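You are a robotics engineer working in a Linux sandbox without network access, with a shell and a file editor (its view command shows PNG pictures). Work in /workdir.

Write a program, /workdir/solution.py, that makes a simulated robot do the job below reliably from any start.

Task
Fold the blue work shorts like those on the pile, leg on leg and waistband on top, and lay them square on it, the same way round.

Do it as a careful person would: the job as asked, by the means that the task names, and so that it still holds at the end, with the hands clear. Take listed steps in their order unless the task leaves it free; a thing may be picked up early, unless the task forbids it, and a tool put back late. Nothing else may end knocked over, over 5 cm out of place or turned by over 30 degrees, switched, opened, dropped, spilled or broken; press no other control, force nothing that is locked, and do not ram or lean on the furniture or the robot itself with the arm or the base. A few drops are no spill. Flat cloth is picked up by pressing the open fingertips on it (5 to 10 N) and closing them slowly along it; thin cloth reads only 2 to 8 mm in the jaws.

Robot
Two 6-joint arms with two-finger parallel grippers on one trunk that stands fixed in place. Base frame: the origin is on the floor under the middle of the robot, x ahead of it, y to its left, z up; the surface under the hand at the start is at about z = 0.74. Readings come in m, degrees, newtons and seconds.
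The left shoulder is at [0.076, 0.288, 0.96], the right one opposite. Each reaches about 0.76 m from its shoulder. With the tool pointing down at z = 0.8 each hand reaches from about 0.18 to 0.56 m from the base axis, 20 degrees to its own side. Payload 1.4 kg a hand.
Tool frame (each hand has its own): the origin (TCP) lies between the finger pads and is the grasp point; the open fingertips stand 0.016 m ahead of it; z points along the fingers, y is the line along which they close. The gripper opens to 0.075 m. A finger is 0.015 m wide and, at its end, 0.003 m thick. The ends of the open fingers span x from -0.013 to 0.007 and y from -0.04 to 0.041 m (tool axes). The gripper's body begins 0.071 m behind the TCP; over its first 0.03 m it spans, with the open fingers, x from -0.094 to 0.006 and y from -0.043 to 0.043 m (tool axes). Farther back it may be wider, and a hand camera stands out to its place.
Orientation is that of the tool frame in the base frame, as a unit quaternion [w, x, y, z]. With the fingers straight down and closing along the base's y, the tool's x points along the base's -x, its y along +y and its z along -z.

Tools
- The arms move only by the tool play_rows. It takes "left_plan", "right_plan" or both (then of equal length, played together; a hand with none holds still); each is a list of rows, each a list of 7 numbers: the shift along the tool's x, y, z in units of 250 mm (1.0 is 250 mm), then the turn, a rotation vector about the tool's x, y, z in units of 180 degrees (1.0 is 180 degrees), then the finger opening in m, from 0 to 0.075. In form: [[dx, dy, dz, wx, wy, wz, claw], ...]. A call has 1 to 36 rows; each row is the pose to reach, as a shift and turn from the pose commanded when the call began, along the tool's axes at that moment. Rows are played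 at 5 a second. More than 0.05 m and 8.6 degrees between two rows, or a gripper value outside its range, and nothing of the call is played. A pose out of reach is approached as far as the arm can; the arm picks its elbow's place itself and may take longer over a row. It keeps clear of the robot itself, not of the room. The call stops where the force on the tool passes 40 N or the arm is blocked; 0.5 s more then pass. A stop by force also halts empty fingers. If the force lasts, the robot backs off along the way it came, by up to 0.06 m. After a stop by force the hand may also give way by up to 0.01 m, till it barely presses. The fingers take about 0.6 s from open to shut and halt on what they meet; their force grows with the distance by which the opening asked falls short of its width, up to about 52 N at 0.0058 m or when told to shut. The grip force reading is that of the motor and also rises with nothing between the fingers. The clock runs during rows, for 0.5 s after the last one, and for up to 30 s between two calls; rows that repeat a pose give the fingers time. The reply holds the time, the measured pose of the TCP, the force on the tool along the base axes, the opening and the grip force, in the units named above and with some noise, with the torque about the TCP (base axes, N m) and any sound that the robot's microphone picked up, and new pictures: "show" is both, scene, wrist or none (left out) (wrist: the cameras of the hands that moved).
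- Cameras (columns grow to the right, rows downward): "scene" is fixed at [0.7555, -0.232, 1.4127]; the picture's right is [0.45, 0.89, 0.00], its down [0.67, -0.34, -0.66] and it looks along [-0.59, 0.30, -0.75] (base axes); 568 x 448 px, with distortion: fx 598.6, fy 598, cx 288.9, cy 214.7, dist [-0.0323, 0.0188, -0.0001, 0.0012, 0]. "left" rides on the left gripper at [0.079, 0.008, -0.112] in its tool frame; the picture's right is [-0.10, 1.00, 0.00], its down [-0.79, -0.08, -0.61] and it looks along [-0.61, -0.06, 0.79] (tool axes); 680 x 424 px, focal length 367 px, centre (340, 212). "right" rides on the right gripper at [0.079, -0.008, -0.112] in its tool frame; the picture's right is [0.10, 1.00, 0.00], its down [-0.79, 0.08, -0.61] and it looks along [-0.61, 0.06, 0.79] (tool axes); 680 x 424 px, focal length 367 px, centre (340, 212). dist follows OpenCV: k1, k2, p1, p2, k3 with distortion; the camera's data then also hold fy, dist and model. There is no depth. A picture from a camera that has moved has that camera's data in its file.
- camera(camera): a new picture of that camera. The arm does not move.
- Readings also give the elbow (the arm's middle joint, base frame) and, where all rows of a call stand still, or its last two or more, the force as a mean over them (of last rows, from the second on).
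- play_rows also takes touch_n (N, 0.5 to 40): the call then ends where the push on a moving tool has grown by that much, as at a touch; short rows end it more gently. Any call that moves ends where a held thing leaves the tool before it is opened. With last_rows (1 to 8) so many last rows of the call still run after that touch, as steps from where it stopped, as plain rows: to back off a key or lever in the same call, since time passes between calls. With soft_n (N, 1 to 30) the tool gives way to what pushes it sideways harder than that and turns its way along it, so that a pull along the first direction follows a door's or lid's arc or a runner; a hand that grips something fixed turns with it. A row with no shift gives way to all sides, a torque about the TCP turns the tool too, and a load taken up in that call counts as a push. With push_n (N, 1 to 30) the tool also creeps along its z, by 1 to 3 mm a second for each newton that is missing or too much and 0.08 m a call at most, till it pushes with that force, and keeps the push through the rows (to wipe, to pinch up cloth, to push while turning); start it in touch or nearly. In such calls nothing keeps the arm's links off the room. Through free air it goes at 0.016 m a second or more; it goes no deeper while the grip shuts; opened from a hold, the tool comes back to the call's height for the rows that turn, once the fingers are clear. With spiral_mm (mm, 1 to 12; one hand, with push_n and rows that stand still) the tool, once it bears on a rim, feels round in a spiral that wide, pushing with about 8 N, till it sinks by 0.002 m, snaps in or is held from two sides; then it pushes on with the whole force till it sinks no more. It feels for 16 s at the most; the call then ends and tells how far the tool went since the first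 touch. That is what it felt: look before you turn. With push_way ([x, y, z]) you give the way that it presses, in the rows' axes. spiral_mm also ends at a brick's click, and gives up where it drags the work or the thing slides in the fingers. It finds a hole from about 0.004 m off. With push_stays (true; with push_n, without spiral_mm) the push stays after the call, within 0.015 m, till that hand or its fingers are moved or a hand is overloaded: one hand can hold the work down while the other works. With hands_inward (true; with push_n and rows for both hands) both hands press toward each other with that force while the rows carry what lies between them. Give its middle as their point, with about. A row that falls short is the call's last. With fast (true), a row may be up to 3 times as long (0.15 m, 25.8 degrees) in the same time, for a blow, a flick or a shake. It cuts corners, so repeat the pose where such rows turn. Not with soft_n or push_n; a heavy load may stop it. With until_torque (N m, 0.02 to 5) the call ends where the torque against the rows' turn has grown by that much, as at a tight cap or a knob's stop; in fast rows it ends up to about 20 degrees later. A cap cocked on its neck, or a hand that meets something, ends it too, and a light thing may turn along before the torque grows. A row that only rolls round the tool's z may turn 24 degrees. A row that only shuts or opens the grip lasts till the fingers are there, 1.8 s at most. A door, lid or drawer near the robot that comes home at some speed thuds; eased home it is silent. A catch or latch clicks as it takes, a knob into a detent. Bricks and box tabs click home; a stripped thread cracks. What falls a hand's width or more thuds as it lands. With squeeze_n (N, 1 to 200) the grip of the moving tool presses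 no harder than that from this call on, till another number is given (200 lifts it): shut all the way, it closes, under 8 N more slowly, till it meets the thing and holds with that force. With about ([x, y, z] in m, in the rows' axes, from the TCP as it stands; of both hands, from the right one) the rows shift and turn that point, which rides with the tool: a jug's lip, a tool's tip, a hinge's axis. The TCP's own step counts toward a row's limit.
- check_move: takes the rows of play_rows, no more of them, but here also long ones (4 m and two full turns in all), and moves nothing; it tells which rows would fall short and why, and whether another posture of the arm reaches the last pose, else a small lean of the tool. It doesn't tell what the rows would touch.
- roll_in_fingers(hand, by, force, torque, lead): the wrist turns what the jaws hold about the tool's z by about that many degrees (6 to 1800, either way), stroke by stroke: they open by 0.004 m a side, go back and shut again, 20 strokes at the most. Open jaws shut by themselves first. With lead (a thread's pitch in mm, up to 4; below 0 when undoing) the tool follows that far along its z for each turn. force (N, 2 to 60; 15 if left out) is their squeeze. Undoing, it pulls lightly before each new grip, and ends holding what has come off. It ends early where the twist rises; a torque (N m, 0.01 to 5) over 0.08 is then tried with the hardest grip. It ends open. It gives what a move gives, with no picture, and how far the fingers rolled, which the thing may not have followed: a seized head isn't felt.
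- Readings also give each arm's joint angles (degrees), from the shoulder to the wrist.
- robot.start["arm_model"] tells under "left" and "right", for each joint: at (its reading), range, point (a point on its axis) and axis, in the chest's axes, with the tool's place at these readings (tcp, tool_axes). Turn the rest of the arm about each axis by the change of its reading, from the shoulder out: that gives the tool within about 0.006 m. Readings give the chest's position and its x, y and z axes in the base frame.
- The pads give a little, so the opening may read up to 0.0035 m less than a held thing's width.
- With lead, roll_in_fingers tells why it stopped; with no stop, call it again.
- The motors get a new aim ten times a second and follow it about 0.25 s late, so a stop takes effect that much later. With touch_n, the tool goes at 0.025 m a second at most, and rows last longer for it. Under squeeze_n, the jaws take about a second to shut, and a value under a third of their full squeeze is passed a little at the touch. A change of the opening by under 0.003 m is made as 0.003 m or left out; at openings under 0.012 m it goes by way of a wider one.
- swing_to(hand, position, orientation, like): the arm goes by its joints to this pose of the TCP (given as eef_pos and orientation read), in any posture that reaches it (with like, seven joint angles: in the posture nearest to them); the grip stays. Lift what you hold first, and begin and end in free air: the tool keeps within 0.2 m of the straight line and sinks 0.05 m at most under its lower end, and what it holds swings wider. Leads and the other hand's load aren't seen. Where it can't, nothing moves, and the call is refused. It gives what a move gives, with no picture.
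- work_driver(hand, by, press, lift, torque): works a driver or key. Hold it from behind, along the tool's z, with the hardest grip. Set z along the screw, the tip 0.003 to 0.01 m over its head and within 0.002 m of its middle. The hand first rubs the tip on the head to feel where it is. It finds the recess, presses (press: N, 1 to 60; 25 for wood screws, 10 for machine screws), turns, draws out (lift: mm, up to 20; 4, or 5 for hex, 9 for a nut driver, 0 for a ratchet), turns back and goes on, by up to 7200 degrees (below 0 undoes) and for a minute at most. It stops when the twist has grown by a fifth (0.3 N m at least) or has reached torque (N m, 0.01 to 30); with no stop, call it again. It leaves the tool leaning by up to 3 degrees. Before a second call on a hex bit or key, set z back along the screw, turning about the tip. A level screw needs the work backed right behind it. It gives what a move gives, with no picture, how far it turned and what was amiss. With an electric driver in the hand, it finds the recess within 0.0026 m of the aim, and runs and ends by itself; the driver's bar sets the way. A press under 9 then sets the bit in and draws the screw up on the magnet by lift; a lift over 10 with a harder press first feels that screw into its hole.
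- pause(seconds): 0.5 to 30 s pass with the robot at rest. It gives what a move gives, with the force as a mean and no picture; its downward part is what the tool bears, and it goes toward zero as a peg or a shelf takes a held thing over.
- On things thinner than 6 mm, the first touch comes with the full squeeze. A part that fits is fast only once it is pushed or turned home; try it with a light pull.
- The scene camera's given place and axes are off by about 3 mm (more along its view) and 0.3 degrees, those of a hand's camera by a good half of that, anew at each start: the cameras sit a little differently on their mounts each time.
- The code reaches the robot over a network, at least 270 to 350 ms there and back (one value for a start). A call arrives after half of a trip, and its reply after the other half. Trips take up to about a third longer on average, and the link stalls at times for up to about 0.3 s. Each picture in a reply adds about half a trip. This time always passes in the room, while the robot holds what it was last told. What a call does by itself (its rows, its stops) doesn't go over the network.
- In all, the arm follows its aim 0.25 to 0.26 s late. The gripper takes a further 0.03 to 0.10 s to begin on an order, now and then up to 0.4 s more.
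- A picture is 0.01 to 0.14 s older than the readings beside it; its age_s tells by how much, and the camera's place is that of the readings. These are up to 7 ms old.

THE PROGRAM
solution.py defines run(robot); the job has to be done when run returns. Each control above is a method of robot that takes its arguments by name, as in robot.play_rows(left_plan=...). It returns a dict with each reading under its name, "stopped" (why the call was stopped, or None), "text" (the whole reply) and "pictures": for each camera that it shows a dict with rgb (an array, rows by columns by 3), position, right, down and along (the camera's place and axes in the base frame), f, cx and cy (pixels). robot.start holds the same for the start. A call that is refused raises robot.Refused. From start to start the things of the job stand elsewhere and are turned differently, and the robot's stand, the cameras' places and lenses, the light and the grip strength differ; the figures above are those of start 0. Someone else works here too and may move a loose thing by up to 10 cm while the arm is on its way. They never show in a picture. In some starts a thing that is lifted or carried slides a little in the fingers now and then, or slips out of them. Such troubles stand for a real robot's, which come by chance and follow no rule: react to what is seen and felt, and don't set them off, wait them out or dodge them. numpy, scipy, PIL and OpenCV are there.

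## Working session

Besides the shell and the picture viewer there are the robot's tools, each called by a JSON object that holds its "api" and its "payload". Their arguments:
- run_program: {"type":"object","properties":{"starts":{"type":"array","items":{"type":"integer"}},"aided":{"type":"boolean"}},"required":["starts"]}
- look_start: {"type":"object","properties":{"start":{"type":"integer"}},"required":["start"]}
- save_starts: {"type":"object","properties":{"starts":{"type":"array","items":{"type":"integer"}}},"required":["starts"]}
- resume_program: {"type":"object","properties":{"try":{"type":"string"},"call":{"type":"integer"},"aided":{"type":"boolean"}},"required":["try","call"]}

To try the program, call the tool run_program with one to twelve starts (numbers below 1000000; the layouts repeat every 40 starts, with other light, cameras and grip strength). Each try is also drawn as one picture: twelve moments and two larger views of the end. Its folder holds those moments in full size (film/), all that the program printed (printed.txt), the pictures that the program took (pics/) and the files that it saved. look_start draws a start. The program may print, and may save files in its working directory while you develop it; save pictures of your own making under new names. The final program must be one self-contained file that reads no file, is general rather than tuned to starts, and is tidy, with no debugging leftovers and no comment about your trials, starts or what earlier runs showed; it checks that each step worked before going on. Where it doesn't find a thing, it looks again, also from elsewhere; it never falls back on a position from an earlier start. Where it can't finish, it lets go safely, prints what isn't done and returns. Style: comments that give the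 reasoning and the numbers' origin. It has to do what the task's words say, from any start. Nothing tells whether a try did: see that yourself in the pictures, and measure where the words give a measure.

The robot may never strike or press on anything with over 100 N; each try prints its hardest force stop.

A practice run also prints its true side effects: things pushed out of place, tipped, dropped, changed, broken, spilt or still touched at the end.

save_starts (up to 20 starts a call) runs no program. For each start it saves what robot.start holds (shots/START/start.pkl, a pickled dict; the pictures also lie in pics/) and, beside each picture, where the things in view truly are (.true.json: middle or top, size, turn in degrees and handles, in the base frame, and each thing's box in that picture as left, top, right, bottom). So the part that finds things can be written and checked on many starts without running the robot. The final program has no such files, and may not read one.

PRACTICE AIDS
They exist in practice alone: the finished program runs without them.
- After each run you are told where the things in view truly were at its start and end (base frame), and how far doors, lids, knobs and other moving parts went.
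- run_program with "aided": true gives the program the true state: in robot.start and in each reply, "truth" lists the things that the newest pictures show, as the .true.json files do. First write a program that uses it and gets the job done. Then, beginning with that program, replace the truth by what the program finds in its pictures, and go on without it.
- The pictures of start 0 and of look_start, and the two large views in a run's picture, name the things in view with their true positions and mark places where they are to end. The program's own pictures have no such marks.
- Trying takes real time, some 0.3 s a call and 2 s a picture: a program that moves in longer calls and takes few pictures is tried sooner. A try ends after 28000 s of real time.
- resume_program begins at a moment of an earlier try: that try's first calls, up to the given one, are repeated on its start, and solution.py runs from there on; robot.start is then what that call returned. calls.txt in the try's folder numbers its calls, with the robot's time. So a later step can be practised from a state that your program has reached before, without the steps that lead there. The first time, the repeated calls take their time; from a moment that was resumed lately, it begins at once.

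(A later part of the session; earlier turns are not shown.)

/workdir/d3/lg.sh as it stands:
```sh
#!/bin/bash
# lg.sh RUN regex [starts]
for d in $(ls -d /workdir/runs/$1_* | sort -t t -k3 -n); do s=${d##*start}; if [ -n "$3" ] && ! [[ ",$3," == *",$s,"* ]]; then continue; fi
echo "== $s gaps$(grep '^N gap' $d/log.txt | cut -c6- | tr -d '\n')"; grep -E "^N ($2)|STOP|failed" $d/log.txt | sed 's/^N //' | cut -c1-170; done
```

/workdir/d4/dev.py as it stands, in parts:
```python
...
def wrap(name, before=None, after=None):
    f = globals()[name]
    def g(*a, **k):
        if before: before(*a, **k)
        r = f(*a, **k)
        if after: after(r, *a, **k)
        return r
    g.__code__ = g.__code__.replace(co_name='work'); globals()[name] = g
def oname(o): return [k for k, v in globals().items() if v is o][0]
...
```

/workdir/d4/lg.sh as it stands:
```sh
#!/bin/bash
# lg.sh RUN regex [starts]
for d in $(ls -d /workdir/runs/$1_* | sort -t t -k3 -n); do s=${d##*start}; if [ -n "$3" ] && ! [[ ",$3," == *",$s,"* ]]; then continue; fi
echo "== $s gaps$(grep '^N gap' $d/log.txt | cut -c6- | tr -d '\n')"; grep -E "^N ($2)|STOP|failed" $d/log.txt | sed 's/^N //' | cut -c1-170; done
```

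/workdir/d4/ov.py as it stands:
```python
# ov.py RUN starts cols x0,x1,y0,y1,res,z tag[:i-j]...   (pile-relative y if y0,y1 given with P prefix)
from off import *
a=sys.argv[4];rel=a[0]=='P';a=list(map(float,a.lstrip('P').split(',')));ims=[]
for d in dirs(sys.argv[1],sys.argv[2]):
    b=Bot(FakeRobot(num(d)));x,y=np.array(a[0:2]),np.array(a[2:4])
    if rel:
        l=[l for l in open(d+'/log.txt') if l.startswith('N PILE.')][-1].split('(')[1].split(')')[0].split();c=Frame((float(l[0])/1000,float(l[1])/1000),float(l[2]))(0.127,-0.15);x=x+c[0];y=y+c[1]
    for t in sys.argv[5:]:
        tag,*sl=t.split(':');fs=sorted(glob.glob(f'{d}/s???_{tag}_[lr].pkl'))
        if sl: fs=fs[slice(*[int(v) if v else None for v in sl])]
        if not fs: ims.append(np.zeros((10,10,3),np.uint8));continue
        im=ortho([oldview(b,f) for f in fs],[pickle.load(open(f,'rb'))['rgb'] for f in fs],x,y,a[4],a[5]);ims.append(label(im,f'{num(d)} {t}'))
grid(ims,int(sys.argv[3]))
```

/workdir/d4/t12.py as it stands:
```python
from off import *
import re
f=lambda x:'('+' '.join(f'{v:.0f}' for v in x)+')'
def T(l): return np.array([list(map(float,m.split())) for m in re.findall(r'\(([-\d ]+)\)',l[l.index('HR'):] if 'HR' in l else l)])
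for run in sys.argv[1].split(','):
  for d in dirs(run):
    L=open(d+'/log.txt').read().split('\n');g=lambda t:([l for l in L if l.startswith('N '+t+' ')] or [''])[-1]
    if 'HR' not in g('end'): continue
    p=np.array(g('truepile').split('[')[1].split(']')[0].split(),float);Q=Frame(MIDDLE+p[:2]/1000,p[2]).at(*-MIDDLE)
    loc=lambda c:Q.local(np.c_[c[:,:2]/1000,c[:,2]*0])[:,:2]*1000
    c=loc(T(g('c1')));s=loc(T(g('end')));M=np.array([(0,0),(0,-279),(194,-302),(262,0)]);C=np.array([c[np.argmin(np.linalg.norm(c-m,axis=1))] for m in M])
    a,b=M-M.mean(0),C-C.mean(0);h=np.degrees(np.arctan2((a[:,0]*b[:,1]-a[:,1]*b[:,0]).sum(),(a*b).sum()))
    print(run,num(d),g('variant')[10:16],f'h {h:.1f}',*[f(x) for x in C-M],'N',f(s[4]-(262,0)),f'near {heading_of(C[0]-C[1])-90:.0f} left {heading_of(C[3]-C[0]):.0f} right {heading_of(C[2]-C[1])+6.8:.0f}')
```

{"api": "run_program", "payload": {"starts": [34,35,36,37,38,39,12,99,104,105,112,119], "aided": true}}

```text
start 34: the program crashed; ended at 0 s after 0 calls; force stops 0; side effects: none; picture: runs/021_start34/film.png
truly, at the start (base frame, m): blue work shorts middle [0.426, 0.05, 0.743], its own corners (two of the hem, then the upper outer ends) [[0.685, -0.25, 0.746], [0.641, 0.383, 0.746], [0.171, 0.231, 0.747], [0.199, -0.161, 0.751]], the middle of its top edge [0.185, 0.033, 0.742], 100% lying open; folded blue shorts middle [0.425, -0.456, 0.764], turned -86.0 degrees; folded blue shorts middle [0.406, -0.457, 0.748], turned -88.0 degrees
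truly, at the end (base frame, m): blue work shorts middle [0.426, 0.05, 0.743], its own corners (two of the hem, then the upper outer ends) [[0.685, -0.25, 0.746], [0.641, 0.383, 0.746], [0.171, 0.231, 0.747], [0.199, -0.161, 0.751]], the middle of its top edge [0.185, 0.033, 0.742], 100% lying open; folded blue shorts middle [0.425, -0.456, 0.764], turned -86.0 degrees; folded blue shorts middle [0.406, -0.457, 0.748], turned -88.0 degrees
Traceback (most recent call last):
  File "solution.py", line 1174, in <module>
    wrap('unroll_band', after=pat); rewire()
                                    ~~~~~~^^
  File "solution.py", line 1157, in rewire
    STEPS = tuple((globals()[f.__name__], n) for f, n in STEPS)
  File "solution.py", line 1157, in <genexpr>
    STEPS = tuple((globals()[f.__name__], n) for f, n in STEPS)
                   ~~~~~~~~~^^^^^^^^^^^^
KeyError: 'g'

start 35: the program crashed; ended at 0 s after 0 calls; force stops 0; side effects: none; picture: runs/021_start35/film.png
truly, at the start (base frame, m): blue work shorts middle [0.476, -0.1, 0.743], its own corners (two of the hem, then the upper outer ends) [[0.735, -0.4, 0.746], [0.691, 0.233, 0.746], [0.221, 0.081, 0.747], [0.249, -0.311, 0.751]], the middle of its top edge [0.235, -0.117, 0.742], 100% lying open
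truly, at the end (base frame, m): blue work shorts middle [0.476, -0.1, 0.743], its own corners (two of the hem, then the upper outer ends) [[0.735, -0.4, 0.746], [0.691, 0.233, 0.746], [0.221, 0.081, 0.747], [0.249, -0.311, 0.751]], the middle of its top edge [0.235, -0.117, 0.742], 100% lying open
Traceback (most recent call last):
  File "solution.py", line 1174, in <module>
    wrap('unroll_band', after=pat); rewire()
                                    ~~~~~~^^
  File "solution.py", line 1157, in rewire
    STEPS = tuple((globals()[f.__name__], n) for f, n in STEPS)
  File "solution.py", line 1157, in <genexpr>
    STEPS = tuple((globals()[f.__name__], n) for f, n in STEPS)
                   ~~~~~~~~~^^^^^^^^^^^^
KeyError: 'g'

start 36: the program crashed; ended at 0 s after 0 calls; force stops 0; side effects: none; picture: runs/021_start36/film.png
truly, at the start (base frame, m): blue work shorts middle [0.476, -0.1, 0.743], its own corners (two of the hem, then the upper outer ends) [[0.735, -0.4, 0.746], [0.691, 0.233, 0.746], [0.221, 0.081, 0.747], [0.249, -0.311, 0.751]], the middle of its top edge [0.235, -0.117, 0.742], 100% lying open
truly, at the end (base frame, m): blue work shorts middle [0.476, -0.1, 0.743], its own corners (two of the hem, then the upper outer ends) [[0.735, -0.4, 0.746], [0.691, 0.233, 0.746], [0.221, 0.081, 0.747], [0.249, -0.311, 0.751]], the middle of its top edge [0.235, -0.117, 0.742], 100% lying open
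Traceback (most recent call last):
  File "solution.py", line 1174, in <module>
    wrap('unroll_band', after=pat); rewire()
                                    ~~~~~~^^
  File "solution.py", line 1157, in rewire
    STEPS = tuple((globals()[f.__name__], n) for f, n in STEPS)
  File "solution.py", line 1157, in <genexpr>
    STEPS = tuple((globals()[f.__name__], n) for f, n in STEPS)
                   ~~~~~~~~~^^^^^^^^^^^^
KeyError: 'g'

start 37: the program crashed; ended at 0 s after 0 calls; force stops 0; side effects: none; picture: runs/021_start37/film.png
truly, at the start (base frame, m): blue work shorts middle [0.426, 0.1, 0.743], its own corners (two of the hem, then the upper outer ends) [[0.685, -0.2, 0.746], [0.641, 0.433, 0.746], [0.171, 0.281, 0.747], [0.199, -0.111, 0.751]], the middle of its top edge [0.185, 0.083, 0.742], 100% lying open
truly, at the end (base frame, m): blue work shorts middle [0.426, 0.1, 0.743], its own corners (two of the hem, then the upper outer ends) [[0.685, -0.2, 0.746], [0.641, 0.433, 0.746], [0.171, 0.281, 0.747], [0.199, -0.111, 0.751]], the middle of its top edge [0.185, 0.083, 0.742], 100% lying open
Traceback (most recent call last):
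  File "solution.py", line 1174, in <module>
    wrap('unroll_band', after=pat); rewire()
                                    ~~~~~~^^
  File "solution.py", line 1157, in rewire
    STEPS = tuple((globals()[f.__name__], n) for f, n in STEPS)
  File "solution.py", line 1157, in <genexpr>
    STEPS = tuple((globals()[f.__name__], n) for f, n in STEPS)
                   ~~~~~~~~~^^^^^^^^^^^^
KeyError: 'g'

start 38: the program crashed; ended at 0 s after 0 calls; force stops 0; side effects: none; picture: runs/021_start38/film.png
truly, at the start (base frame, m): blue work shorts middle [0.426, 0.05, 0.743], its own corners (two of the hem, then the upper outer ends) [[0.685, -0.25, 0.746], [0.641, 0.383, 0.746], [0.171, 0.231, 0.747], [0.199, -0.161, 0.751]], the middle of its top edge [0.185, 0.033, 0.742], 100% lying open
truly, at the end (base frame, m): blue work shorts middle [0.426, 0.05, 0.743], its own corners (two of the hem, then the upper outer ends) [[0.685, -0.25, 0.746], [0.641, 0.383, 0.746], [0.171, 0.231, 0.747], [0.199, -0.161, 0.751]], the middle of its top edge [0.185, 0.033, 0.742], 100% lying open
Traceback (most recent call last):
  File "solution.py", line 1174, in <module>
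    wrap('unroll_band', after=pat); rewire()
                                    ~~~~~~^^
  File "solution.py", line 1157, in rewire
    STEPS = tuple((globals()[f.__name__], n) for f, n in STEPS)
  File "solution.py", line 1157, in <genexpr>
    STEPS = tuple((globals()[f.__name__], n) for f, n in STEPS)
                   ~~~~~~~~~^^^^^^^^^^^^
KeyError: 'g'

start 39: the program crashed; ended at 0 s after 0 calls; force stops 0; side effects: none; picture: runs/021_start39/film.png
truly, at the start (base frame, m): blue work shorts middle [0.476, 0.1, 0.743], its own corners (two of the hem, then the upper outer ends) [[0.735, -0.2, 0.746], [0.691, 0.433, 0.746], [0.221, 0.281, 0.747], [0.249, -0.111, 0.751]], the middle of its top edge [0.235, 0.083, 0.742], 100% lying open; folded blue shorts middle [0.434, -0.422, 0.764], turned -80.0 degrees; folded blue shorts middle [0.416, -0.421, 0.748], turned -83.0 degrees
truly, at the end (base frame, m): blue work shorts middle [0.476, 0.1, 0.743], its own corners (two of the hem, then the upper outer ends) [[0.735, -0.2, 0.746], [0.691, 0.433, 0.746], [0.221, 0.281, 0.747], [0.249, -0.111, 0.751]], the middle of its top edge [0.235, 0.083, 0.742], 100% lying open; folded blue shorts middle [0.434, -0.422, 0.764], turned -80.0 degrees; folded blue shorts middle [0.416, -0.421, 0.748], turned -83.0 degrees
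Traceback (most recent call last):
  File "solution.py", line 1174, in <module>
    wrap('unroll_band', after=pat); rewire()
                                    ~~~~~~^^
  File "solution.py", line 1157, in rewire
    STEPS = tuple((globals()[f.__name__], n) for f, n in STEPS)
  File "solution.py", line 1157, in <genexpr>
    STEPS = tuple((globals()[f.__name__], n) for f, n in STEPS)
                   ~~~~~~~~~^^^^^^^^^^^^
KeyError: 'g'

start 12: the program crashed; ended at 0 s after 0 calls; force stops 0; side effects: none; picture: runs/021_start12/film.png
truly, at the start (base frame, m): blue work shorts middle [0.426, 0.05, 0.743], its own corners (two of the hem, then the upper outer ends) [[0.685, -0.25, 0.746], [0.641, 0.383, 0.746], [0.171, 0.231, 0.747], [0.199, -0.161, 0.751]], the middle of its top edge [0.185, 0.033, 0.742], 100% lying open
truly, at the end (base frame, m): blue work shorts middle [0.426, 0.05, 0.743], its own corners (two of the hem, then the upper outer ends) [[0.685, -0.25, 0.746], [0.641, 0.383, 0.746], [0.171, 0.231, 0.747], [0.199, -0.161, 0.751]], the middle of its top edge [0.185, 0.033, 0.742], 100% lying open
Traceback (most recent call last):
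  File "solution.py", line 1174, in <module>
    wrap('unroll_band', after=pat); rewire()
                                    ~~~~~~^^
  File "solution.py", line 1157, in rewire
    STEPS = tuple((globals()[f.__name__], n) for f, n in STEPS)
  File "solution.py", line 1157, in <genexpr>
    STEPS = tuple((globals()[f.__name__], n) for f, n in STEPS)
                   ~~~~~~~~~^^^^^^^^^^^^
KeyError: 'g'

start 99: the program crashed; ended at 0 s after 0 calls; force stops 0; side effects: none; picture: runs/021_start99/film.png
truly, at the start (base frame, m): blue work shorts middle [0.476, -0.1, 0.743], its own corners (two of the hem, then the upper outer ends) [[0.735, -0.4, 0.746], [0.691, 0.233, 0.746], [0.221, 0.081, 0.747], [0.249, -0.311, 0.751]], the middle of its top edge [0.235, -0.117, 0.742], 100% lying open; folded blue shorts middle [0.466, -0.62, 0.764], turned -109.0 degrees; folded blue shorts middle [0.458, -0.604, 0.748], turned -112.0 degrees
truly, at the end (base frame, m): blue work shorts middle [0.476, -0.1, 0.743], its own corners (two of the hem, then the upper outer ends) [[0.735, -0.4, 0.746], [0.691, 0.233, 0.746], [0.221, 0.081, 0.747], [0.249, -0.311, 0.751]], the middle of its top edge [0.235, -0.117, 0.742], 100% lying open; folded blue shorts middle [0.466, -0.62, 0.764], turned -109.0 degrees; folded blue shorts middle [0.458, -0.604, 0.748], turned -112.0 degrees
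Traceback (most recent call last):
  File "solution.py", line 1174, in <module>
    wrap('unroll_band', after=pat); rewire()
                                    ~~~~~~^^
  File "solution.py", line 1157, in rewire
    STEPS = tuple((globals()[f.__name__], n) for f, n in STEPS)
  File "solution.py", line 1157, in <genexpr>
    STEPS = tuple((globals()[f.__name__], n) for f, n in STEPS)
                   ~~~~~~~~~^^^^^^^^^^^^
KeyError: 'g'

start 104: the program crashed; ended at 0 s after 0 calls; force stops 0; side effects: none; picture: runs/021_start104/film.png
truly, at the start (base frame, m): blue work shorts middle [0.426, 0.0, 0.743], its own corners (two of the hem, then the upper outer ends) [[0.685, -0.3, 0.746], [0.641, 0.333, 0.746], [0.171, 0.181, 0.747], [0.199, -0.211, 0.751]], the middle of its top edge [0.185, -0.017, 0.742], 100% lying open
truly, at the end (base frame, m): blue work shorts middle [0.426, 0.0, 0.743], its own corners (two of the hem, then the upper outer ends) [[0.685, -0.3, 0.746], [0.641, 0.333, 0.746], [0.171, 0.181, 0.747], [0.199, -0.211, 0.751]], the middle of its top edge [0.185, -0.017, 0.742], 100% lying open
Traceback (most recent call last):
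  File "solution.py", line 1174, in <module>
    wrap('unroll_band', after=pat); rewire()
                                    ~~~~~~^^
  File "solution.py", line 1157, in rewire
    STEPS = tuple((globals()[f.__name__], n) for f, n in STEPS)
  File "solution.py", line 1157, in <genexpr>
    STEPS = tuple((globals()[f.__name__], n) for f, n in STEPS)
                   ~~~~~~~~~^^^^^^^^^^^^
KeyError: 'g'

start 105: the program crashed; ended at 0 s after 0 calls; force stops 0; side effects: none; picture: runs/021_start105/film.png
truly, at the start (base frame, m): blue work shorts middle [0.426, 0.0, 0.743], its own corners (two of the hem, then the upper outer ends) [[0.685, -0.3, 0.746], [0.641, 0.333, 0.746], [0.171, 0.181, 0.747], [0.199, -0.211, 0.751]], the middle of its top edge [0.185, -0.017, 0.742], 100% lying open; folded blue shorts middle [0.454, -0.515, 0.764], turned -112.0 degrees; folded blue shorts middle [0.449, -0.497, 0.748], turned -114.0 degrees
truly, at the end (base frame, m): blue work shorts middle [0.426, 0.0, 0.743], its own corners (two of the hem, then the upper outer ends) [[0.685, -0.3, 0.746], [0.641, 0.333, 0.746], [0.171, 0.181, 0.747], [0.199, -0.211, 0.751]], the middle of its top edge [0.185, -0.017, 0.742], 100% lying open; folded blue shorts middle [0.454, -0.515, 0.764], turned -112.0 degrees; folded blue shorts middle [0.449, -0.497, 0.748], turned -114.0 degrees
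Traceback (most recent call last):
  File "solution.py", line 1174, in <module>
    wrap('unroll_band', after=pat); rewire()
                                    ~~~~~~^^
  File "solution.py", line 1157, in rewire
    STEPS = tuple((globals()[f.__name__], n) for f, n in STEPS)
  File "solution.py", line 1157, in <genexpr>
    STEPS = tuple((globals()[f.__name__], n) for f, n in STEPS)
                   ~~~~~~~~~^^^^^^^^^^^^
KeyError: 'g'

start 112: the program crashed; ended at 0 s after 0 calls; force stops 0; side effects: none; picture: runs/021_start112/film.png
truly, at the start (base frame, m): blue work shorts middle [0.426, 0.1, 0.743], its own corners (two of the hem, then the upper outer ends) [[0.685, -0.2, 0.746], [0.641, 0.433, 0.746], [0.171, 0.281, 0.747], [0.199, -0.111, 0.751]], the middle of its top edge [0.185, 0.083, 0.742], 100% lying open; folded blue shorts middle [0.403, -0.397, 0.764], turned -91.0 degrees; folded blue shorts middle [0.383, -0.397, 0.748], turned -94.0 degrees
truly, at the end (base frame, m): blue work shorts middle [0.426, 0.1, 0.743], its own corners (two of the hem, then the upper outer ends) [[0.685, -0.2, 0.746], [0.641, 0.433, 0.746], [0.171, 0.281, 0.747], [0.199, -0.111, 0.751]], the middle of its top edge [0.185, 0.083, 0.742], 100% lying open; folded blue shorts middle [0.403, -0.397, 0.764], turned -91.0 degrees; folded blue shorts middle [0.383, -0.397, 0.748], turned -94.0 degrees
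Traceback (most recent call last):
  File "solution.py", line 1174, in <module>
    wrap('unroll_band', after=pat); rewire()
                                    ~~~~~~^^
  File "solution.py", line 1157, in rewire
    STEPS = tuple((globals()[f.__name__], n) for f, n in STEPS)
  File "solution.py", line 1157, in <genexpr>
    STEPS = tuple((globals()[f.__name__], n) for f, n in STEPS)
                   ~~~~~~~~~^^^^^^^^^^^^
KeyError: 'g'

start 119: the program crashed; ended at 0 s after 0 calls; force stops 0; side effects: none; picture: runs/021_start119/film.png
truly, at the start (base frame, m): blue work shorts middle [0.476, 0.1, 0.743], its own corners (two of the hem, then the upper outer ends) [[0.735, -0.2, 0.746], [0.691, 0.433, 0.746], [0.221, 0.281, 0.747], [0.249, -0.111, 0.751]], the middle of its top edge [0.235, 0.083, 0.742], 100% lying open; folded blue shorts middle [0.434, -0.422, 0.764], turned -80.0 degrees; folded blue shorts middle [0.416, -0.421, 0.748], turned -83.0 degrees
truly, at the end (base frame, m): blue work shorts middle [0.476, 0.1, 0.743], its own corners (two of the hem, then the upper outer ends) [[0.735, -0.2, 0.746], [0.691, 0.433, 0.746], [0.221, 0.281, 0.747], [0.249, -0.111, 0.751]], the middle of its top edge [0.235, 0.083, 0.742], 100% lying open; folded blue shorts middle [0.434, -0.422, 0.764], turned -80.0 degrees; folded blue shorts middle [0.416, -0.421, 0.748], turned -83.0 degrees
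Traceback (most recent call last):
  File "solution.py", line 1174, in <module>
    wrap('unroll_band', after=pat); rewire()
                                    ~~~~~~^^
  File "solution.py", line 1157, in rewire
    STEPS = tuple((globals()[f.__name__], n) for f, n in STEPS)
  File "solution.py", line 1157, in <genexpr>
    STEPS = tuple((globals()[f.__name__], n) for f, n in STEPS)
                   ~~~~~~~~~^^^^^^^^^^^^
KeyError: 'g'
```

```bash
cd /workdir/d4; sed -i "s/g.__code__ = g.__code__.replace(co_name='work'); globals/g.__code__ = g.__code__.replace(co_name='work'); g.__name__ = name; globals/" dev.py; cat > mk.sh <<'EOF'
#!/bin/bash
cd /workdir/d4; cat p1_base.py p2_see.py p3_move.py p4_steps.py "$@" > ../solution.py; cd /tmp; python3 -c "import runpy;runpy.run_path('/workdir/solution.py')" && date
EOF
./mk.sh dev.py x4.py; python3 dry.py 19,11 2>&1 | tail -8 | cut -c1-200
```

```text
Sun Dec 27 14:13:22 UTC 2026
start 19
The shorts are folded and lie square on the pile.
  clock 202 0
start 11
The shorts are folded and lie square on the pile.
  clock 192 0
```

{"api": "run_program", "payload": {"starts": [34,35,36,37,38,39,12,99,104,105,112,119], "aided": true}}

```text
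start 34: the program ran to its end; ended at 213 s after 65 calls; force stops 0; side effects: none; picture: runs/022_start34/film.png
truly, at the start (base frame, m): blue work shorts middle [0.426, 0.05, 0.743], its own corners (two of the hem, then the upper outer ends) [[0.685, -0.25, 0.746], [0.641, 0.383, 0.746], [0.171, 0.231, 0.747], [0.199, -0.161, 0.751]], the middle of its top edge [0.185, 0.033, 0.742], 100% lying open; folded blue shorts middle [0.425, -0.456, 0.764], turned -86.0 degrees; folded blue shorts middle [0.406, -0.457, 0.748], turned -88.0 degrees
truly, at the end (base frame, m): blue work shorts middle [0.403, -0.435, 0.782], its own corners (two of the hem, then the upper outer ends) [[0.51, -0.603, 0.773], [0.496, -0.595, 0.793], [0.557, -0.44, 0.779], [0.54, -0.484, 0.781]], the middle of its top edge [0.524, -0.302, 0.802], 31% lying open; folded blue shorts middle [0.425, -0.456, 0.764], turned -86.0 degrees; folded blue shorts middle [0.406, -0.457, 0.748], turned -88.0 degrees
The shorts are folded and lie square on the pile.

start 35: the program ran to its end; ended at 222 s after 67 calls; force stops 0; side effects: none; picture: runs/022_start35/film.png
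truly, at the start (base frame, m): blue work shorts middle [0.476, -0.1, 0.743], its own corners (two of the hem, then the upper outer ends) [[0.735, -0.4, 0.746], [0.691, 0.233, 0.746], [0.221, 0.081, 0.747], [0.249, -0.311, 0.751]], the middle of its top edge [0.235, -0.117, 0.742], 100% lying open
truly, at the end (base frame, m): blue work shorts middle [0.412, -0.6, 0.782], its own corners (two of the hem, then the upper outer ends) [[0.527, -0.761, 0.761], [0.502, -0.766, 0.789], [0.568, -0.586, 0.778], [0.555, -0.65, 0.78]], the middle of its top edge [0.531, -0.47, 0.795], 32% lying open
Trouble while getting it square: the pair lies 2.6 cm off the pile's edges.
Not done: getting it square.

start 36: the program ran to its end; ended at 227 s after 70 calls; force stops 0; side effects: none; picture: runs/022_start36/film.png
truly, at the start (base frame, m): blue work shorts middle [0.476, -0.1, 0.743], its own corners (two of the hem, then the upper outer ends) [[0.735, -0.4, 0.746], [0.691, 0.233, 0.746], [0.221, 0.081, 0.747], [0.249, -0.311, 0.751]], the middle of its top edge [0.235, -0.117, 0.742], 100% lying open
truly, at the end (base frame, m): blue work shorts middle [0.43, -0.604, 0.781], its own corners (two of the hem, then the upper outer ends) [[0.535, -0.756, 0.774], [0.531, -0.756, 0.793], [0.592, -0.615, 0.774], [0.58, -0.631, 0.787]], the middle of its top edge [0.552, -0.448, 0.799], 31% lying open; folded blue shorts middle [0.447, -0.63, 0.764], turned -79.0 degrees; folded blue shorts middle [0.43, -0.628, 0.748], turned -82.0 degrees
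The shorts are folded and lie square on the pile.

start 37: the program ran to its end; ended at 216 s after 67 calls; force stops 0; side effects: none; picture: runs/022_start37/film.png
truly, at the start (base frame, m): blue work shorts middle [0.426, 0.1, 0.743], its own corners (two of the hem, then the upper outer ends) [[0.685, -0.2, 0.746], [0.641, 0.433, 0.746], [0.171, 0.281, 0.747], [0.199, -0.111, 0.751]], the middle of its top edge [0.185, 0.083, 0.742], 100% lying open
truly, at the end (base frame, m): blue work shorts middle [0.432, -0.412, 0.782], its own corners (two of the hem, then the upper outer ends) [[0.51, -0.592, 0.772], [0.494, -0.593, 0.789], [0.581, -0.448, 0.779], [0.559, -0.475, 0.795]], the middle of its top edge [0.576, -0.297, 0.802], 31% lying open; folded blue shorts middle [0.448, -0.428, 0.764], turned -94.0 degrees; folded blue shorts middle [0.428, -0.424, 0.748], turned -96.0 degrees
The shorts are folded and lie square on the pile.

start 38: the program ran to its end; ended at 208 s after 65 calls; force stops 0; side effects: none; picture: runs/022_start38/film.png
truly, at the start (base frame, m): blue work shorts middle [0.426, 0.05, 0.743], its own corners (two of the hem, then the upper outer ends) [[0.685, -0.25, 0.746], [0.641, 0.383, 0.746], [0.171, 0.231, 0.747], [0.199, -0.161, 0.751]], the middle of its top edge [0.185, 0.033, 0.742], 100% lying open
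truly, at the end (base frame, m): blue work shorts middle [0.376, -0.47, 0.782], its own corners (two of the hem, then the upper outer ends) [[0.506, -0.614, 0.772], [0.497, -0.613, 0.787], [0.535, -0.451, 0.775], [0.522, -0.488, 0.78]], the middle of its top edge [0.474, -0.31, 0.802], 31% lying open; folded blue shorts middle [0.391, -0.483, 0.764], turned -72.0 degrees; folded blue shorts middle [0.369, -0.478, 0.748], turned -74.0 degrees
The shorts are folded and lie square on the pile.

start 39: the program ran to its end; ended at 220 s after 67 calls; force stops 0; side effects: none; picture: runs/022_start39/film.png
truly, at the start (base frame, m): blue work shorts middle [0.476, 0.1, 0.743], its own corners (two of the hem, then the upper outer ends) [[0.735, -0.2, 0.746], [0.691, 0.433, 0.746], [0.221, 0.281, 0.747], [0.249, -0.111, 0.751]], the middle of its top edge [0.235, 0.083, 0.742], 100% lying open; folded blue shorts middle [0.434, -0.422, 0.764], turned -80.0 degrees; folded blue shorts middle [0.416, -0.421, 0.748], turned -83.0 degrees
truly, at the end (base frame, m): blue work shorts middle [0.412, -0.4, 0.781], its own corners (two of the hem, then the upper outer ends) [[0.533, -0.556, 0.772], [0.516, -0.558, 0.788], [0.567, -0.389, 0.782], [0.553, -0.434, 0.782]], the middle of its top edge [0.522, -0.256, 0.8], 31% lying open; folded blue shorts middle [0.434, -0.422, 0.764], turned -80.0 degrees; folded blue shorts middle [0.416, -0.421, 0.748], turned -83.0 degrees
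The shorts are folded and lie square on the pile.

start 12: the program ran to its end; ended at 204 s after 66 calls; force stops 0; side effects: none; picture: runs/022_start12/film.png
truly, at the start (base frame, m): blue work shorts middle [0.426, 0.05, 0.743], its own corners (two of the hem, then the upper outer ends) [[0.685, -0.25, 0.746], [0.641, 0.383, 0.746], [0.171, 0.231, 0.747], [0.199, -0.161, 0.751]], the middle of its top edge [0.185, 0.033, 0.742], 100% lying open
truly, at the end (base frame, m): blue work shorts middle [0.373, -0.469, 0.781], its own corners (two of the hem, then the upper outer ends) [[0.5, -0.613, 0.773], [0.499, -0.605, 0.794], [0.536, -0.451, 0.774], [0.524, -0.473, 0.783]], the middle of its top edge [0.466, -0.298, 0.801], 31% lying open; folded blue shorts middle [0.37, -0.479, 0.748], turned -74.0 degrees
The shorts are folded and lie square on the pile.

start 99: the program ran to its end; ended at 221 s after 67 calls; force stops 0; side effects: none; picture: runs/022_start99/film.png
truly, at the start (base frame, m): blue work shorts middle [0.476, -0.1, 0.743], its own corners (two of the hem, then the upper outer ends) [[0.735, -0.4, 0.746], [0.691, 0.233, 0.746], [0.221, 0.081, 0.747], [0.249, -0.311, 0.751]], the middle of its top edge [0.235, -0.117, 0.742], 100% lying open; folded blue shorts middle [0.466, -0.62, 0.764], turned -109.0 degrees; folded blue shorts middle [0.458, -0.604, 0.748], turned -112.0 degrees
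truly, at the end (base frame, m): blue work shorts middle [0.462, -0.586, 0.782], its own corners (two of the hem, then the upper outer ends) [[0.493, -0.782, 0.772], [0.477, -0.775, 0.792], [0.604, -0.645, 0.773], [0.579, -0.681, 0.781]], the middle of its top edge [0.628, -0.506, 0.795], 32% lying open; folded blue shorts middle [0.466, -0.62, 0.764], turned -109.0 degrees; folded blue shorts middle [0.458, -0.604, 0.748], turned -112.0 degrees
Trouble while getting it square: the pair lies 2.6 cm off the pile's edges.
Not done: getting it square.

start 104: the program ran to its end; ended at 204 s after 65 calls; force stops 0; side effects: none; picture: runs/022_start104/film.png
truly, at the start (base frame, m): blue work shorts middle [0.426, 0.0, 0.743], its own corners (two of the hem, then the upper outer ends) [[0.685, -0.3, 0.746], [0.641, 0.333, 0.746], [0.171, 0.181, 0.747], [0.199, -0.211, 0.751]], the middle of its top edge [0.185, -0.017, 0.742], 100% lying open
truly, at the end (base frame, m): blue work shorts middle [0.375, -0.526, 0.781], its own corners (two of the hem, then the upper outer ends) [[0.401, -0.711, 0.774], [0.395, -0.718, 0.786], [0.521, -0.605, 0.774], [0.497, -0.609, 0.793]], the middle of its top edge [0.549, -0.437, 0.801], 31% lying open; folded blue shorts middle [0.39, -0.56, 0.764], turned -107.0 degrees; folded blue shorts middle [0.381, -0.544, 0.748], turned -110.0 degrees
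The shorts are folded and lie square on the pile.

start 105: the program ran to its end; ended at 210 s after 65 calls; force stops 0; side effects: none; picture: runs/022_start105/film.png
truly, at the start (base frame, m): blue work shorts middle [0.426, 0.0, 0.743], its own corners (two of the hem, then the upper outer ends) [[0.685, -0.3, 0.746], [0.641, 0.333, 0.746], [0.171, 0.181, 0.747], [0.199, -0.211, 0.751]], the middle of its top edge [0.185, -0.017, 0.742], 100% lying open; folded blue shorts middle [0.454, -0.515, 0.764], turned -112.0 degrees; folded blue shorts middle [0.449, -0.497, 0.748], turned -114.0 degrees
truly, at the end (base frame, m): blue work shorts middle [0.449, -0.476, 0.781], its own corners (two of the hem, then the upper outer ends) [[0.456, -0.671, 0.774], [0.458, -0.663, 0.793], [0.59, -0.555, 0.776], [0.572, -0.566, 0.792]], the middle of its top edge [0.628, -0.39, 0.791], 31% lying open; folded blue shorts middle [0.454, -0.515, 0.764], turned -112.0 degrees; folded blue shorts middle [0.449, -0.497, 0.748], turned -114.0 degrees
Trouble while getting it square: the pair lies 2.8 cm off the pile's edges.
Not done: getting it square.

start 112: the program ran to its end; ended at 217 s after 67 calls; force stops 0; side effects: none; picture: runs/022_start112/film.png
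truly, at the start (base frame, m): blue work shorts middle [0.426, 0.1, 0.743], its own corners (two of the hem, then the upper outer ends) [[0.685, -0.2, 0.746], [0.641, 0.433, 0.746], [0.171, 0.281, 0.747], [0.199, -0.111, 0.751]], the middle of its top edge [0.185, 0.083, 0.742], 100% lying open; folded blue shorts middle [0.403, -0.397, 0.764], turned -91.0 degrees; folded blue shorts middle [0.383, -0.397, 0.748], turned -94.0 degrees
truly, at the end (base frame, m): blue work shorts middle [0.375, -0.368, 0.782], its own corners (two of the hem, then the upper outer ends) [[0.468, -0.539, 0.774], [0.453, -0.546, 0.788], [0.527, -0.394, 0.78], [0.508, -0.418, 0.792]], the middle of its top edge [0.508, -0.241, 0.801], 31% lying open; folded blue shorts middle [0.403, -0.397, 0.764], turned -91.0 degrees; folded blue shorts middle [0.383, -0.397, 0.748], turned -94.0 degrees
The shorts are folded and lie square on the pile.

start 119: the program ran to its end; ended at 212 s after 67 calls; force stops 0; side effects: none; picture: runs/022_start119/film.png
truly, at the start (base frame, m): blue work shorts middle [0.476, 0.1, 0.743], its own corners (two of the hem, then the upper outer ends) [[0.735, -0.2, 0.746], [0.691, 0.433, 0.746], [0.221, 0.281, 0.747], [0.249, -0.111, 0.751]], the middle of its top edge [0.235, 0.083, 0.742], 100% lying open; folded blue shorts middle [0.434, -0.422, 0.764], turned -80.0 degrees; folded blue shorts middle [0.416, -0.421, 0.748], turned -83.0 degrees
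truly, at the end (base frame, m): blue work shorts middle [0.409, -0.404, 0.782], its own corners (two of the hem, then the upper outer ends) [[0.537, -0.556, 0.771], [0.519, -0.555, 0.791], [0.56, -0.401, 0.779], [0.551, -0.442, 0.781]], the middle of its top edge [0.519, -0.265, 0.799], 31% lying open; folded blue shorts middle [0.434, -0.422, 0.764], turned -80.0 degrees; folded blue shorts middle [0.416, -0.421, 0.748], turned -83.0 degrees
The shorts are folded and lie square on the pile.
```

```bash
cd /workdir/d4; python3 sm.py 022 gt | grep -v "N said" | cut -c1-200; python3 t12.py 022; ./lg.sh 022 "variant|pat|PAIR_WITHOUT_BAND.unroll" | sed 's/HR.*WL/WL/; s/PAIR_WITHOUT_BAND.unroll_band//' | grep -v "^pat0" | cut -c1-120 | awk '/^==/{printf "\n%s %s ",$1,$2;next} /^variant/{print $2;next} {print}' | grep -v '^$'; python3 ov.py 022 all 4 P-0.22,0.22,-0.23,0.23,0.0012,0.045 checkresult
```

```text
12 As gaps 7.1 2.0 6.8 6.1 stops 1 [200. 85.] 32.4 [ 1 -2 0 2] t [-2 3 0]
34 Ap gaps 5.0 3.3 12.1 7.0 stops 0 [201. 75.] 34.9 [ 2 7 5 17] t [-4 2 3]
35 As gaps 2.7 3.1 8.6 7.4 stops 0 [204. 75.] 38.3 [24 16 3 26] t [21 14 0]
36 Bs gaps 6.0 2.4 7.6 6.2 stops 0 [205. 77.] 36.2 [8 5 2 9] t [ 3 13 -2]
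37 Ap gaps 3.7 3.4 8.0 6.6 stops 0 [203. 71.] 36.8 [ 0 -7 2 6] t [ 0 -2 1]
38 Bp gaps 7.3 3.6 8.6 7.2 stops 0 [199. 78.] 34.9 [ 5 -6 0 6] t [ 4 -1 0]
39 Ap gaps 5.1 3.0 9.2 8.0 stops 0 [197. 78.] 33.9 [ 2 6 3 13] t [-2 8 2]
99 Bs gaps 3.0 3.7 8.0 7.0 stops 0 [209. 88.] 38.7 [ 7 14 5 26] t [ 1 13 4]
104 Bp gaps 4.7 2.0 7.8 6.6 stops 0 [217. 71.] 38.9 [-6 2 3 14] t [-6 7 2]
105 Bp gaps 4.2 2.0 7.6 6.4 stops 0 [218. 87.] 41.5 [ 1 16 5 28] t [-4 14 4]
112 Bp gaps 7.0 5.5 9.0 7.0 stops 0 [196. 80.] 33.6 [-8 9 4 19] t [-12 14 3]
119 Bs gaps 5.9 3.0 9.2 6.6 stops 0 [192. 77.] 34.5 [ 1 2 3 10] t [-1 4 2]
022 12 As h -0.3 (-3 3) (-2 6) (-4 -6) (1 8) N (-2 1) near 0 left 1 right -4
022 34 Ap h 3.5 (-10 -8) (-2 -0) (11 -1) (-17 15) N (-21 -4) near 2 left 5 right 0
022 35 As h 0.2 (25 20) (12 9) (30 6) (17 20) N (11 -9) near -3 left 0 right -0
022 36 Bs h -1.6 (8 14) (-3 18) (-1 11) (8 11) N (7 8) near -2 left -1 right -2
022 37 Ap h 1.2 (-2 -3) (-1 1) (11 -8) (-8 2) N (-12 -12) near 0 left 1 right -2
022 38 Bp h -0.1 (3 0) (4 1) (6 -9) (4 1) N (2 -12) near 0 left 0 right -3
022 39 Ap h 2.4 (-9 3) (-2 5) (11 2) (-10 17) N (-15 -2) near 1 left 3 right -0
022 99 Bs h 3.9 (-5 4) (6 5) (15 7) (-12 32) N (-15 10) near 2 left 6 right 1
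022 104 Bp h 2.2 (-10 9) (10 -5) (-11 1) (-13 19) N (-15 13) near 4 left 2 right 1
022 105 Bp h 4.5 (-14 10) (16 -3) (-3 7) (-16 36) N (-16 30) near 6 left 6 right 3
022 112 Bp h 2.8 (-18 9) (-9 13) (5 10) (-25 19) N (-29 7) near 2 left 2 right -0
022 119 Bs h 2.2 (-3 4) (-3 -0) (15 1) (-15 8) N (-21 -11) near 0 left 1 right 1
== 12 As
STOP fold_leg/pinch a move was stopped: stopped in row 5 (left hand): the held thing left the tool; the commanded pose i
 (349 193 4.7) 0.81 0.0 WL(152 -171 45) WR(149 -176 25) N(118 -8 34) top 47
 (351 195 4.6) 0.76 0.0 WL(275 -174 5) WR(264 -178 27) N(268 4 23) top 34
pat1 (352 188 4.5) WL(276 -166 4) WR(266 -170 22) N(268 12 23) top 30
== 34 Ap
 (362 188 0.2) 0.92 0.0 WL(181 -155 46) WR(158 -173 30) N(117 -18 30) top 52
 (363 188 0.2) 0.92 0.0 WL(275 -143 8) WR(264 -171 22) N(254 12 30) top 44
pat1 (362 187 0.3) WL(274 -142 7) WR(264 -170 13) N(254 13 30) top 44
== 35 As
 (349 200 3.3) 0.76 0.0 WL(165 -141 46) WR(145 -179 29) N(128 -36 27) top 60
 (353 199 2.6) 0.86 0.0 WL(278 -133 8) WR(264 -182 14) N(257 -4 27) top 33
pat1 (355 195 2.3) WL(278 -126 5) WR(267 -178 9) N(258 4 25) top 31
== 36 Bs
 (348 196 2.9) 0.78 0.0 WL(169 -163 52) WR(154 -170 25) N(131 -2 30) top 52
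 (348 193 3.4) 0.78 0.0 WL(205 -161 52) WR(170 -171 33) N(145 -9 42) top 52
 (348 194 3.1) 0.78 0.0 WL(286 -161 3) WR(273 -167 25) N(273 15 25) top 33
pat1 (349 195 2.6) WL(287 -160 3) WR(274 -167 22) N(272 18 25) top 33
== 37 Ap
 (354 196 0.9) 0.78 0.0 WL(160 -148 49) WR(142 -158 26) N(116 -20 36) top 58
 (355 196 0.7) 0.78 0.0 WL(264 -146 12) WR(249 -160 40) N(250 15 29) top 45
pat1 (355 195 0.8) WL(265 -146 9) WR(250 -162 32) N(250 15 29) top 38
== 38 Bp
 (351 197 -0.3) 0.92 0.0 WL(172 -153 54) WR(156 -173 29) N(128 -4 36) top 54
 (352 197 -0.4) 0.92 0.0 WL(283 -154 6) WR(268 -170 19) N(263 14 28) top 34
pat1 (352 197 -0.3) WL(282 -152 6) WR(268 -167 14) N(261 17 26) top 34
== 39 Ap
 (348 199 1.5) 0.89 0.0 WL(166 -150 46) WR(148 -167 27) N(114 -30 29) top 58
 (349 199 1.3) 0.92 0.0 WL(270 -140 13) WR(257 -168 29) N(250 12 30) top 37
pat1 (349 198 1.3) WL(270 -138 10) WR(256 -167 17) N(249 13 28) top 31
== 99 Bs
 (359 201 -0.1) 0.86 0.0 WL(191 -145 59) WR(158 -166 38) N(121 -21 19) top 59
 (360 203 -0.1) 0.89 0.0 WL(274 -137 15) WR(263 -172 30) N(255 8 29) top 38
pat1 (360 202 -0.3) WL(275 -134 6) WR(267 -170 17) N(255 11 29) top 35
== 104 Bp
 (347 206 1.9) 0.97 0.0 WL(169 -171 50) WR(160 -169 24) N(114 -21 42) top 52
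 (347 205 2.0) 0.97 0.0 WL(282 -161 2) WR(267 -158 25) N(263 19 23) top 35
pat1 (347 205 1.9) WL(283 -160 2) WR(267 -157 26) N(261 21 22) top 35
== 105 Bp
 (343 202 4.0) 0.89 0.0 WL(161 -149 54) WR(150 -168 26) N(119 0 32) top 54
 (344 200 4.0) 0.84 0.0 WL(279 -151 4) WR(268 -157 28) N(260 23 26) top 34
pat1 (343 199 4.5) WL(277 -151 4) WR(265 -157 28) N(260 23 26) top 34
== 112 Bp
 (350 186 2.0) 0.78 0.0 WL(157 -151 49) WR(141 -159 28) N(111 -34 40) top 64
 (351 186 1.9) 0.76 0.0 WL(265 -149 12) WR(246 -164 37) N(249 10 30) top 43
pat1 (351 187 1.9) WL(265 -148 8) WR(250 -164 27) N(248 11 28) top 33
== 119 Bs
 (344 198 1.8) 0.78 0.0 WL(171 -148 49) WR(145 -165 30) N(116 -28 35) top 64
 (345 203 1.4) 0.86 0.0 WL(266 -142 12) WR(255 -173 27) N(246 7 29) top 35
pat1 (345 199 1.7) WL(266 -139 7) WR(257 -170 17) N(247 11 28) top 32
```

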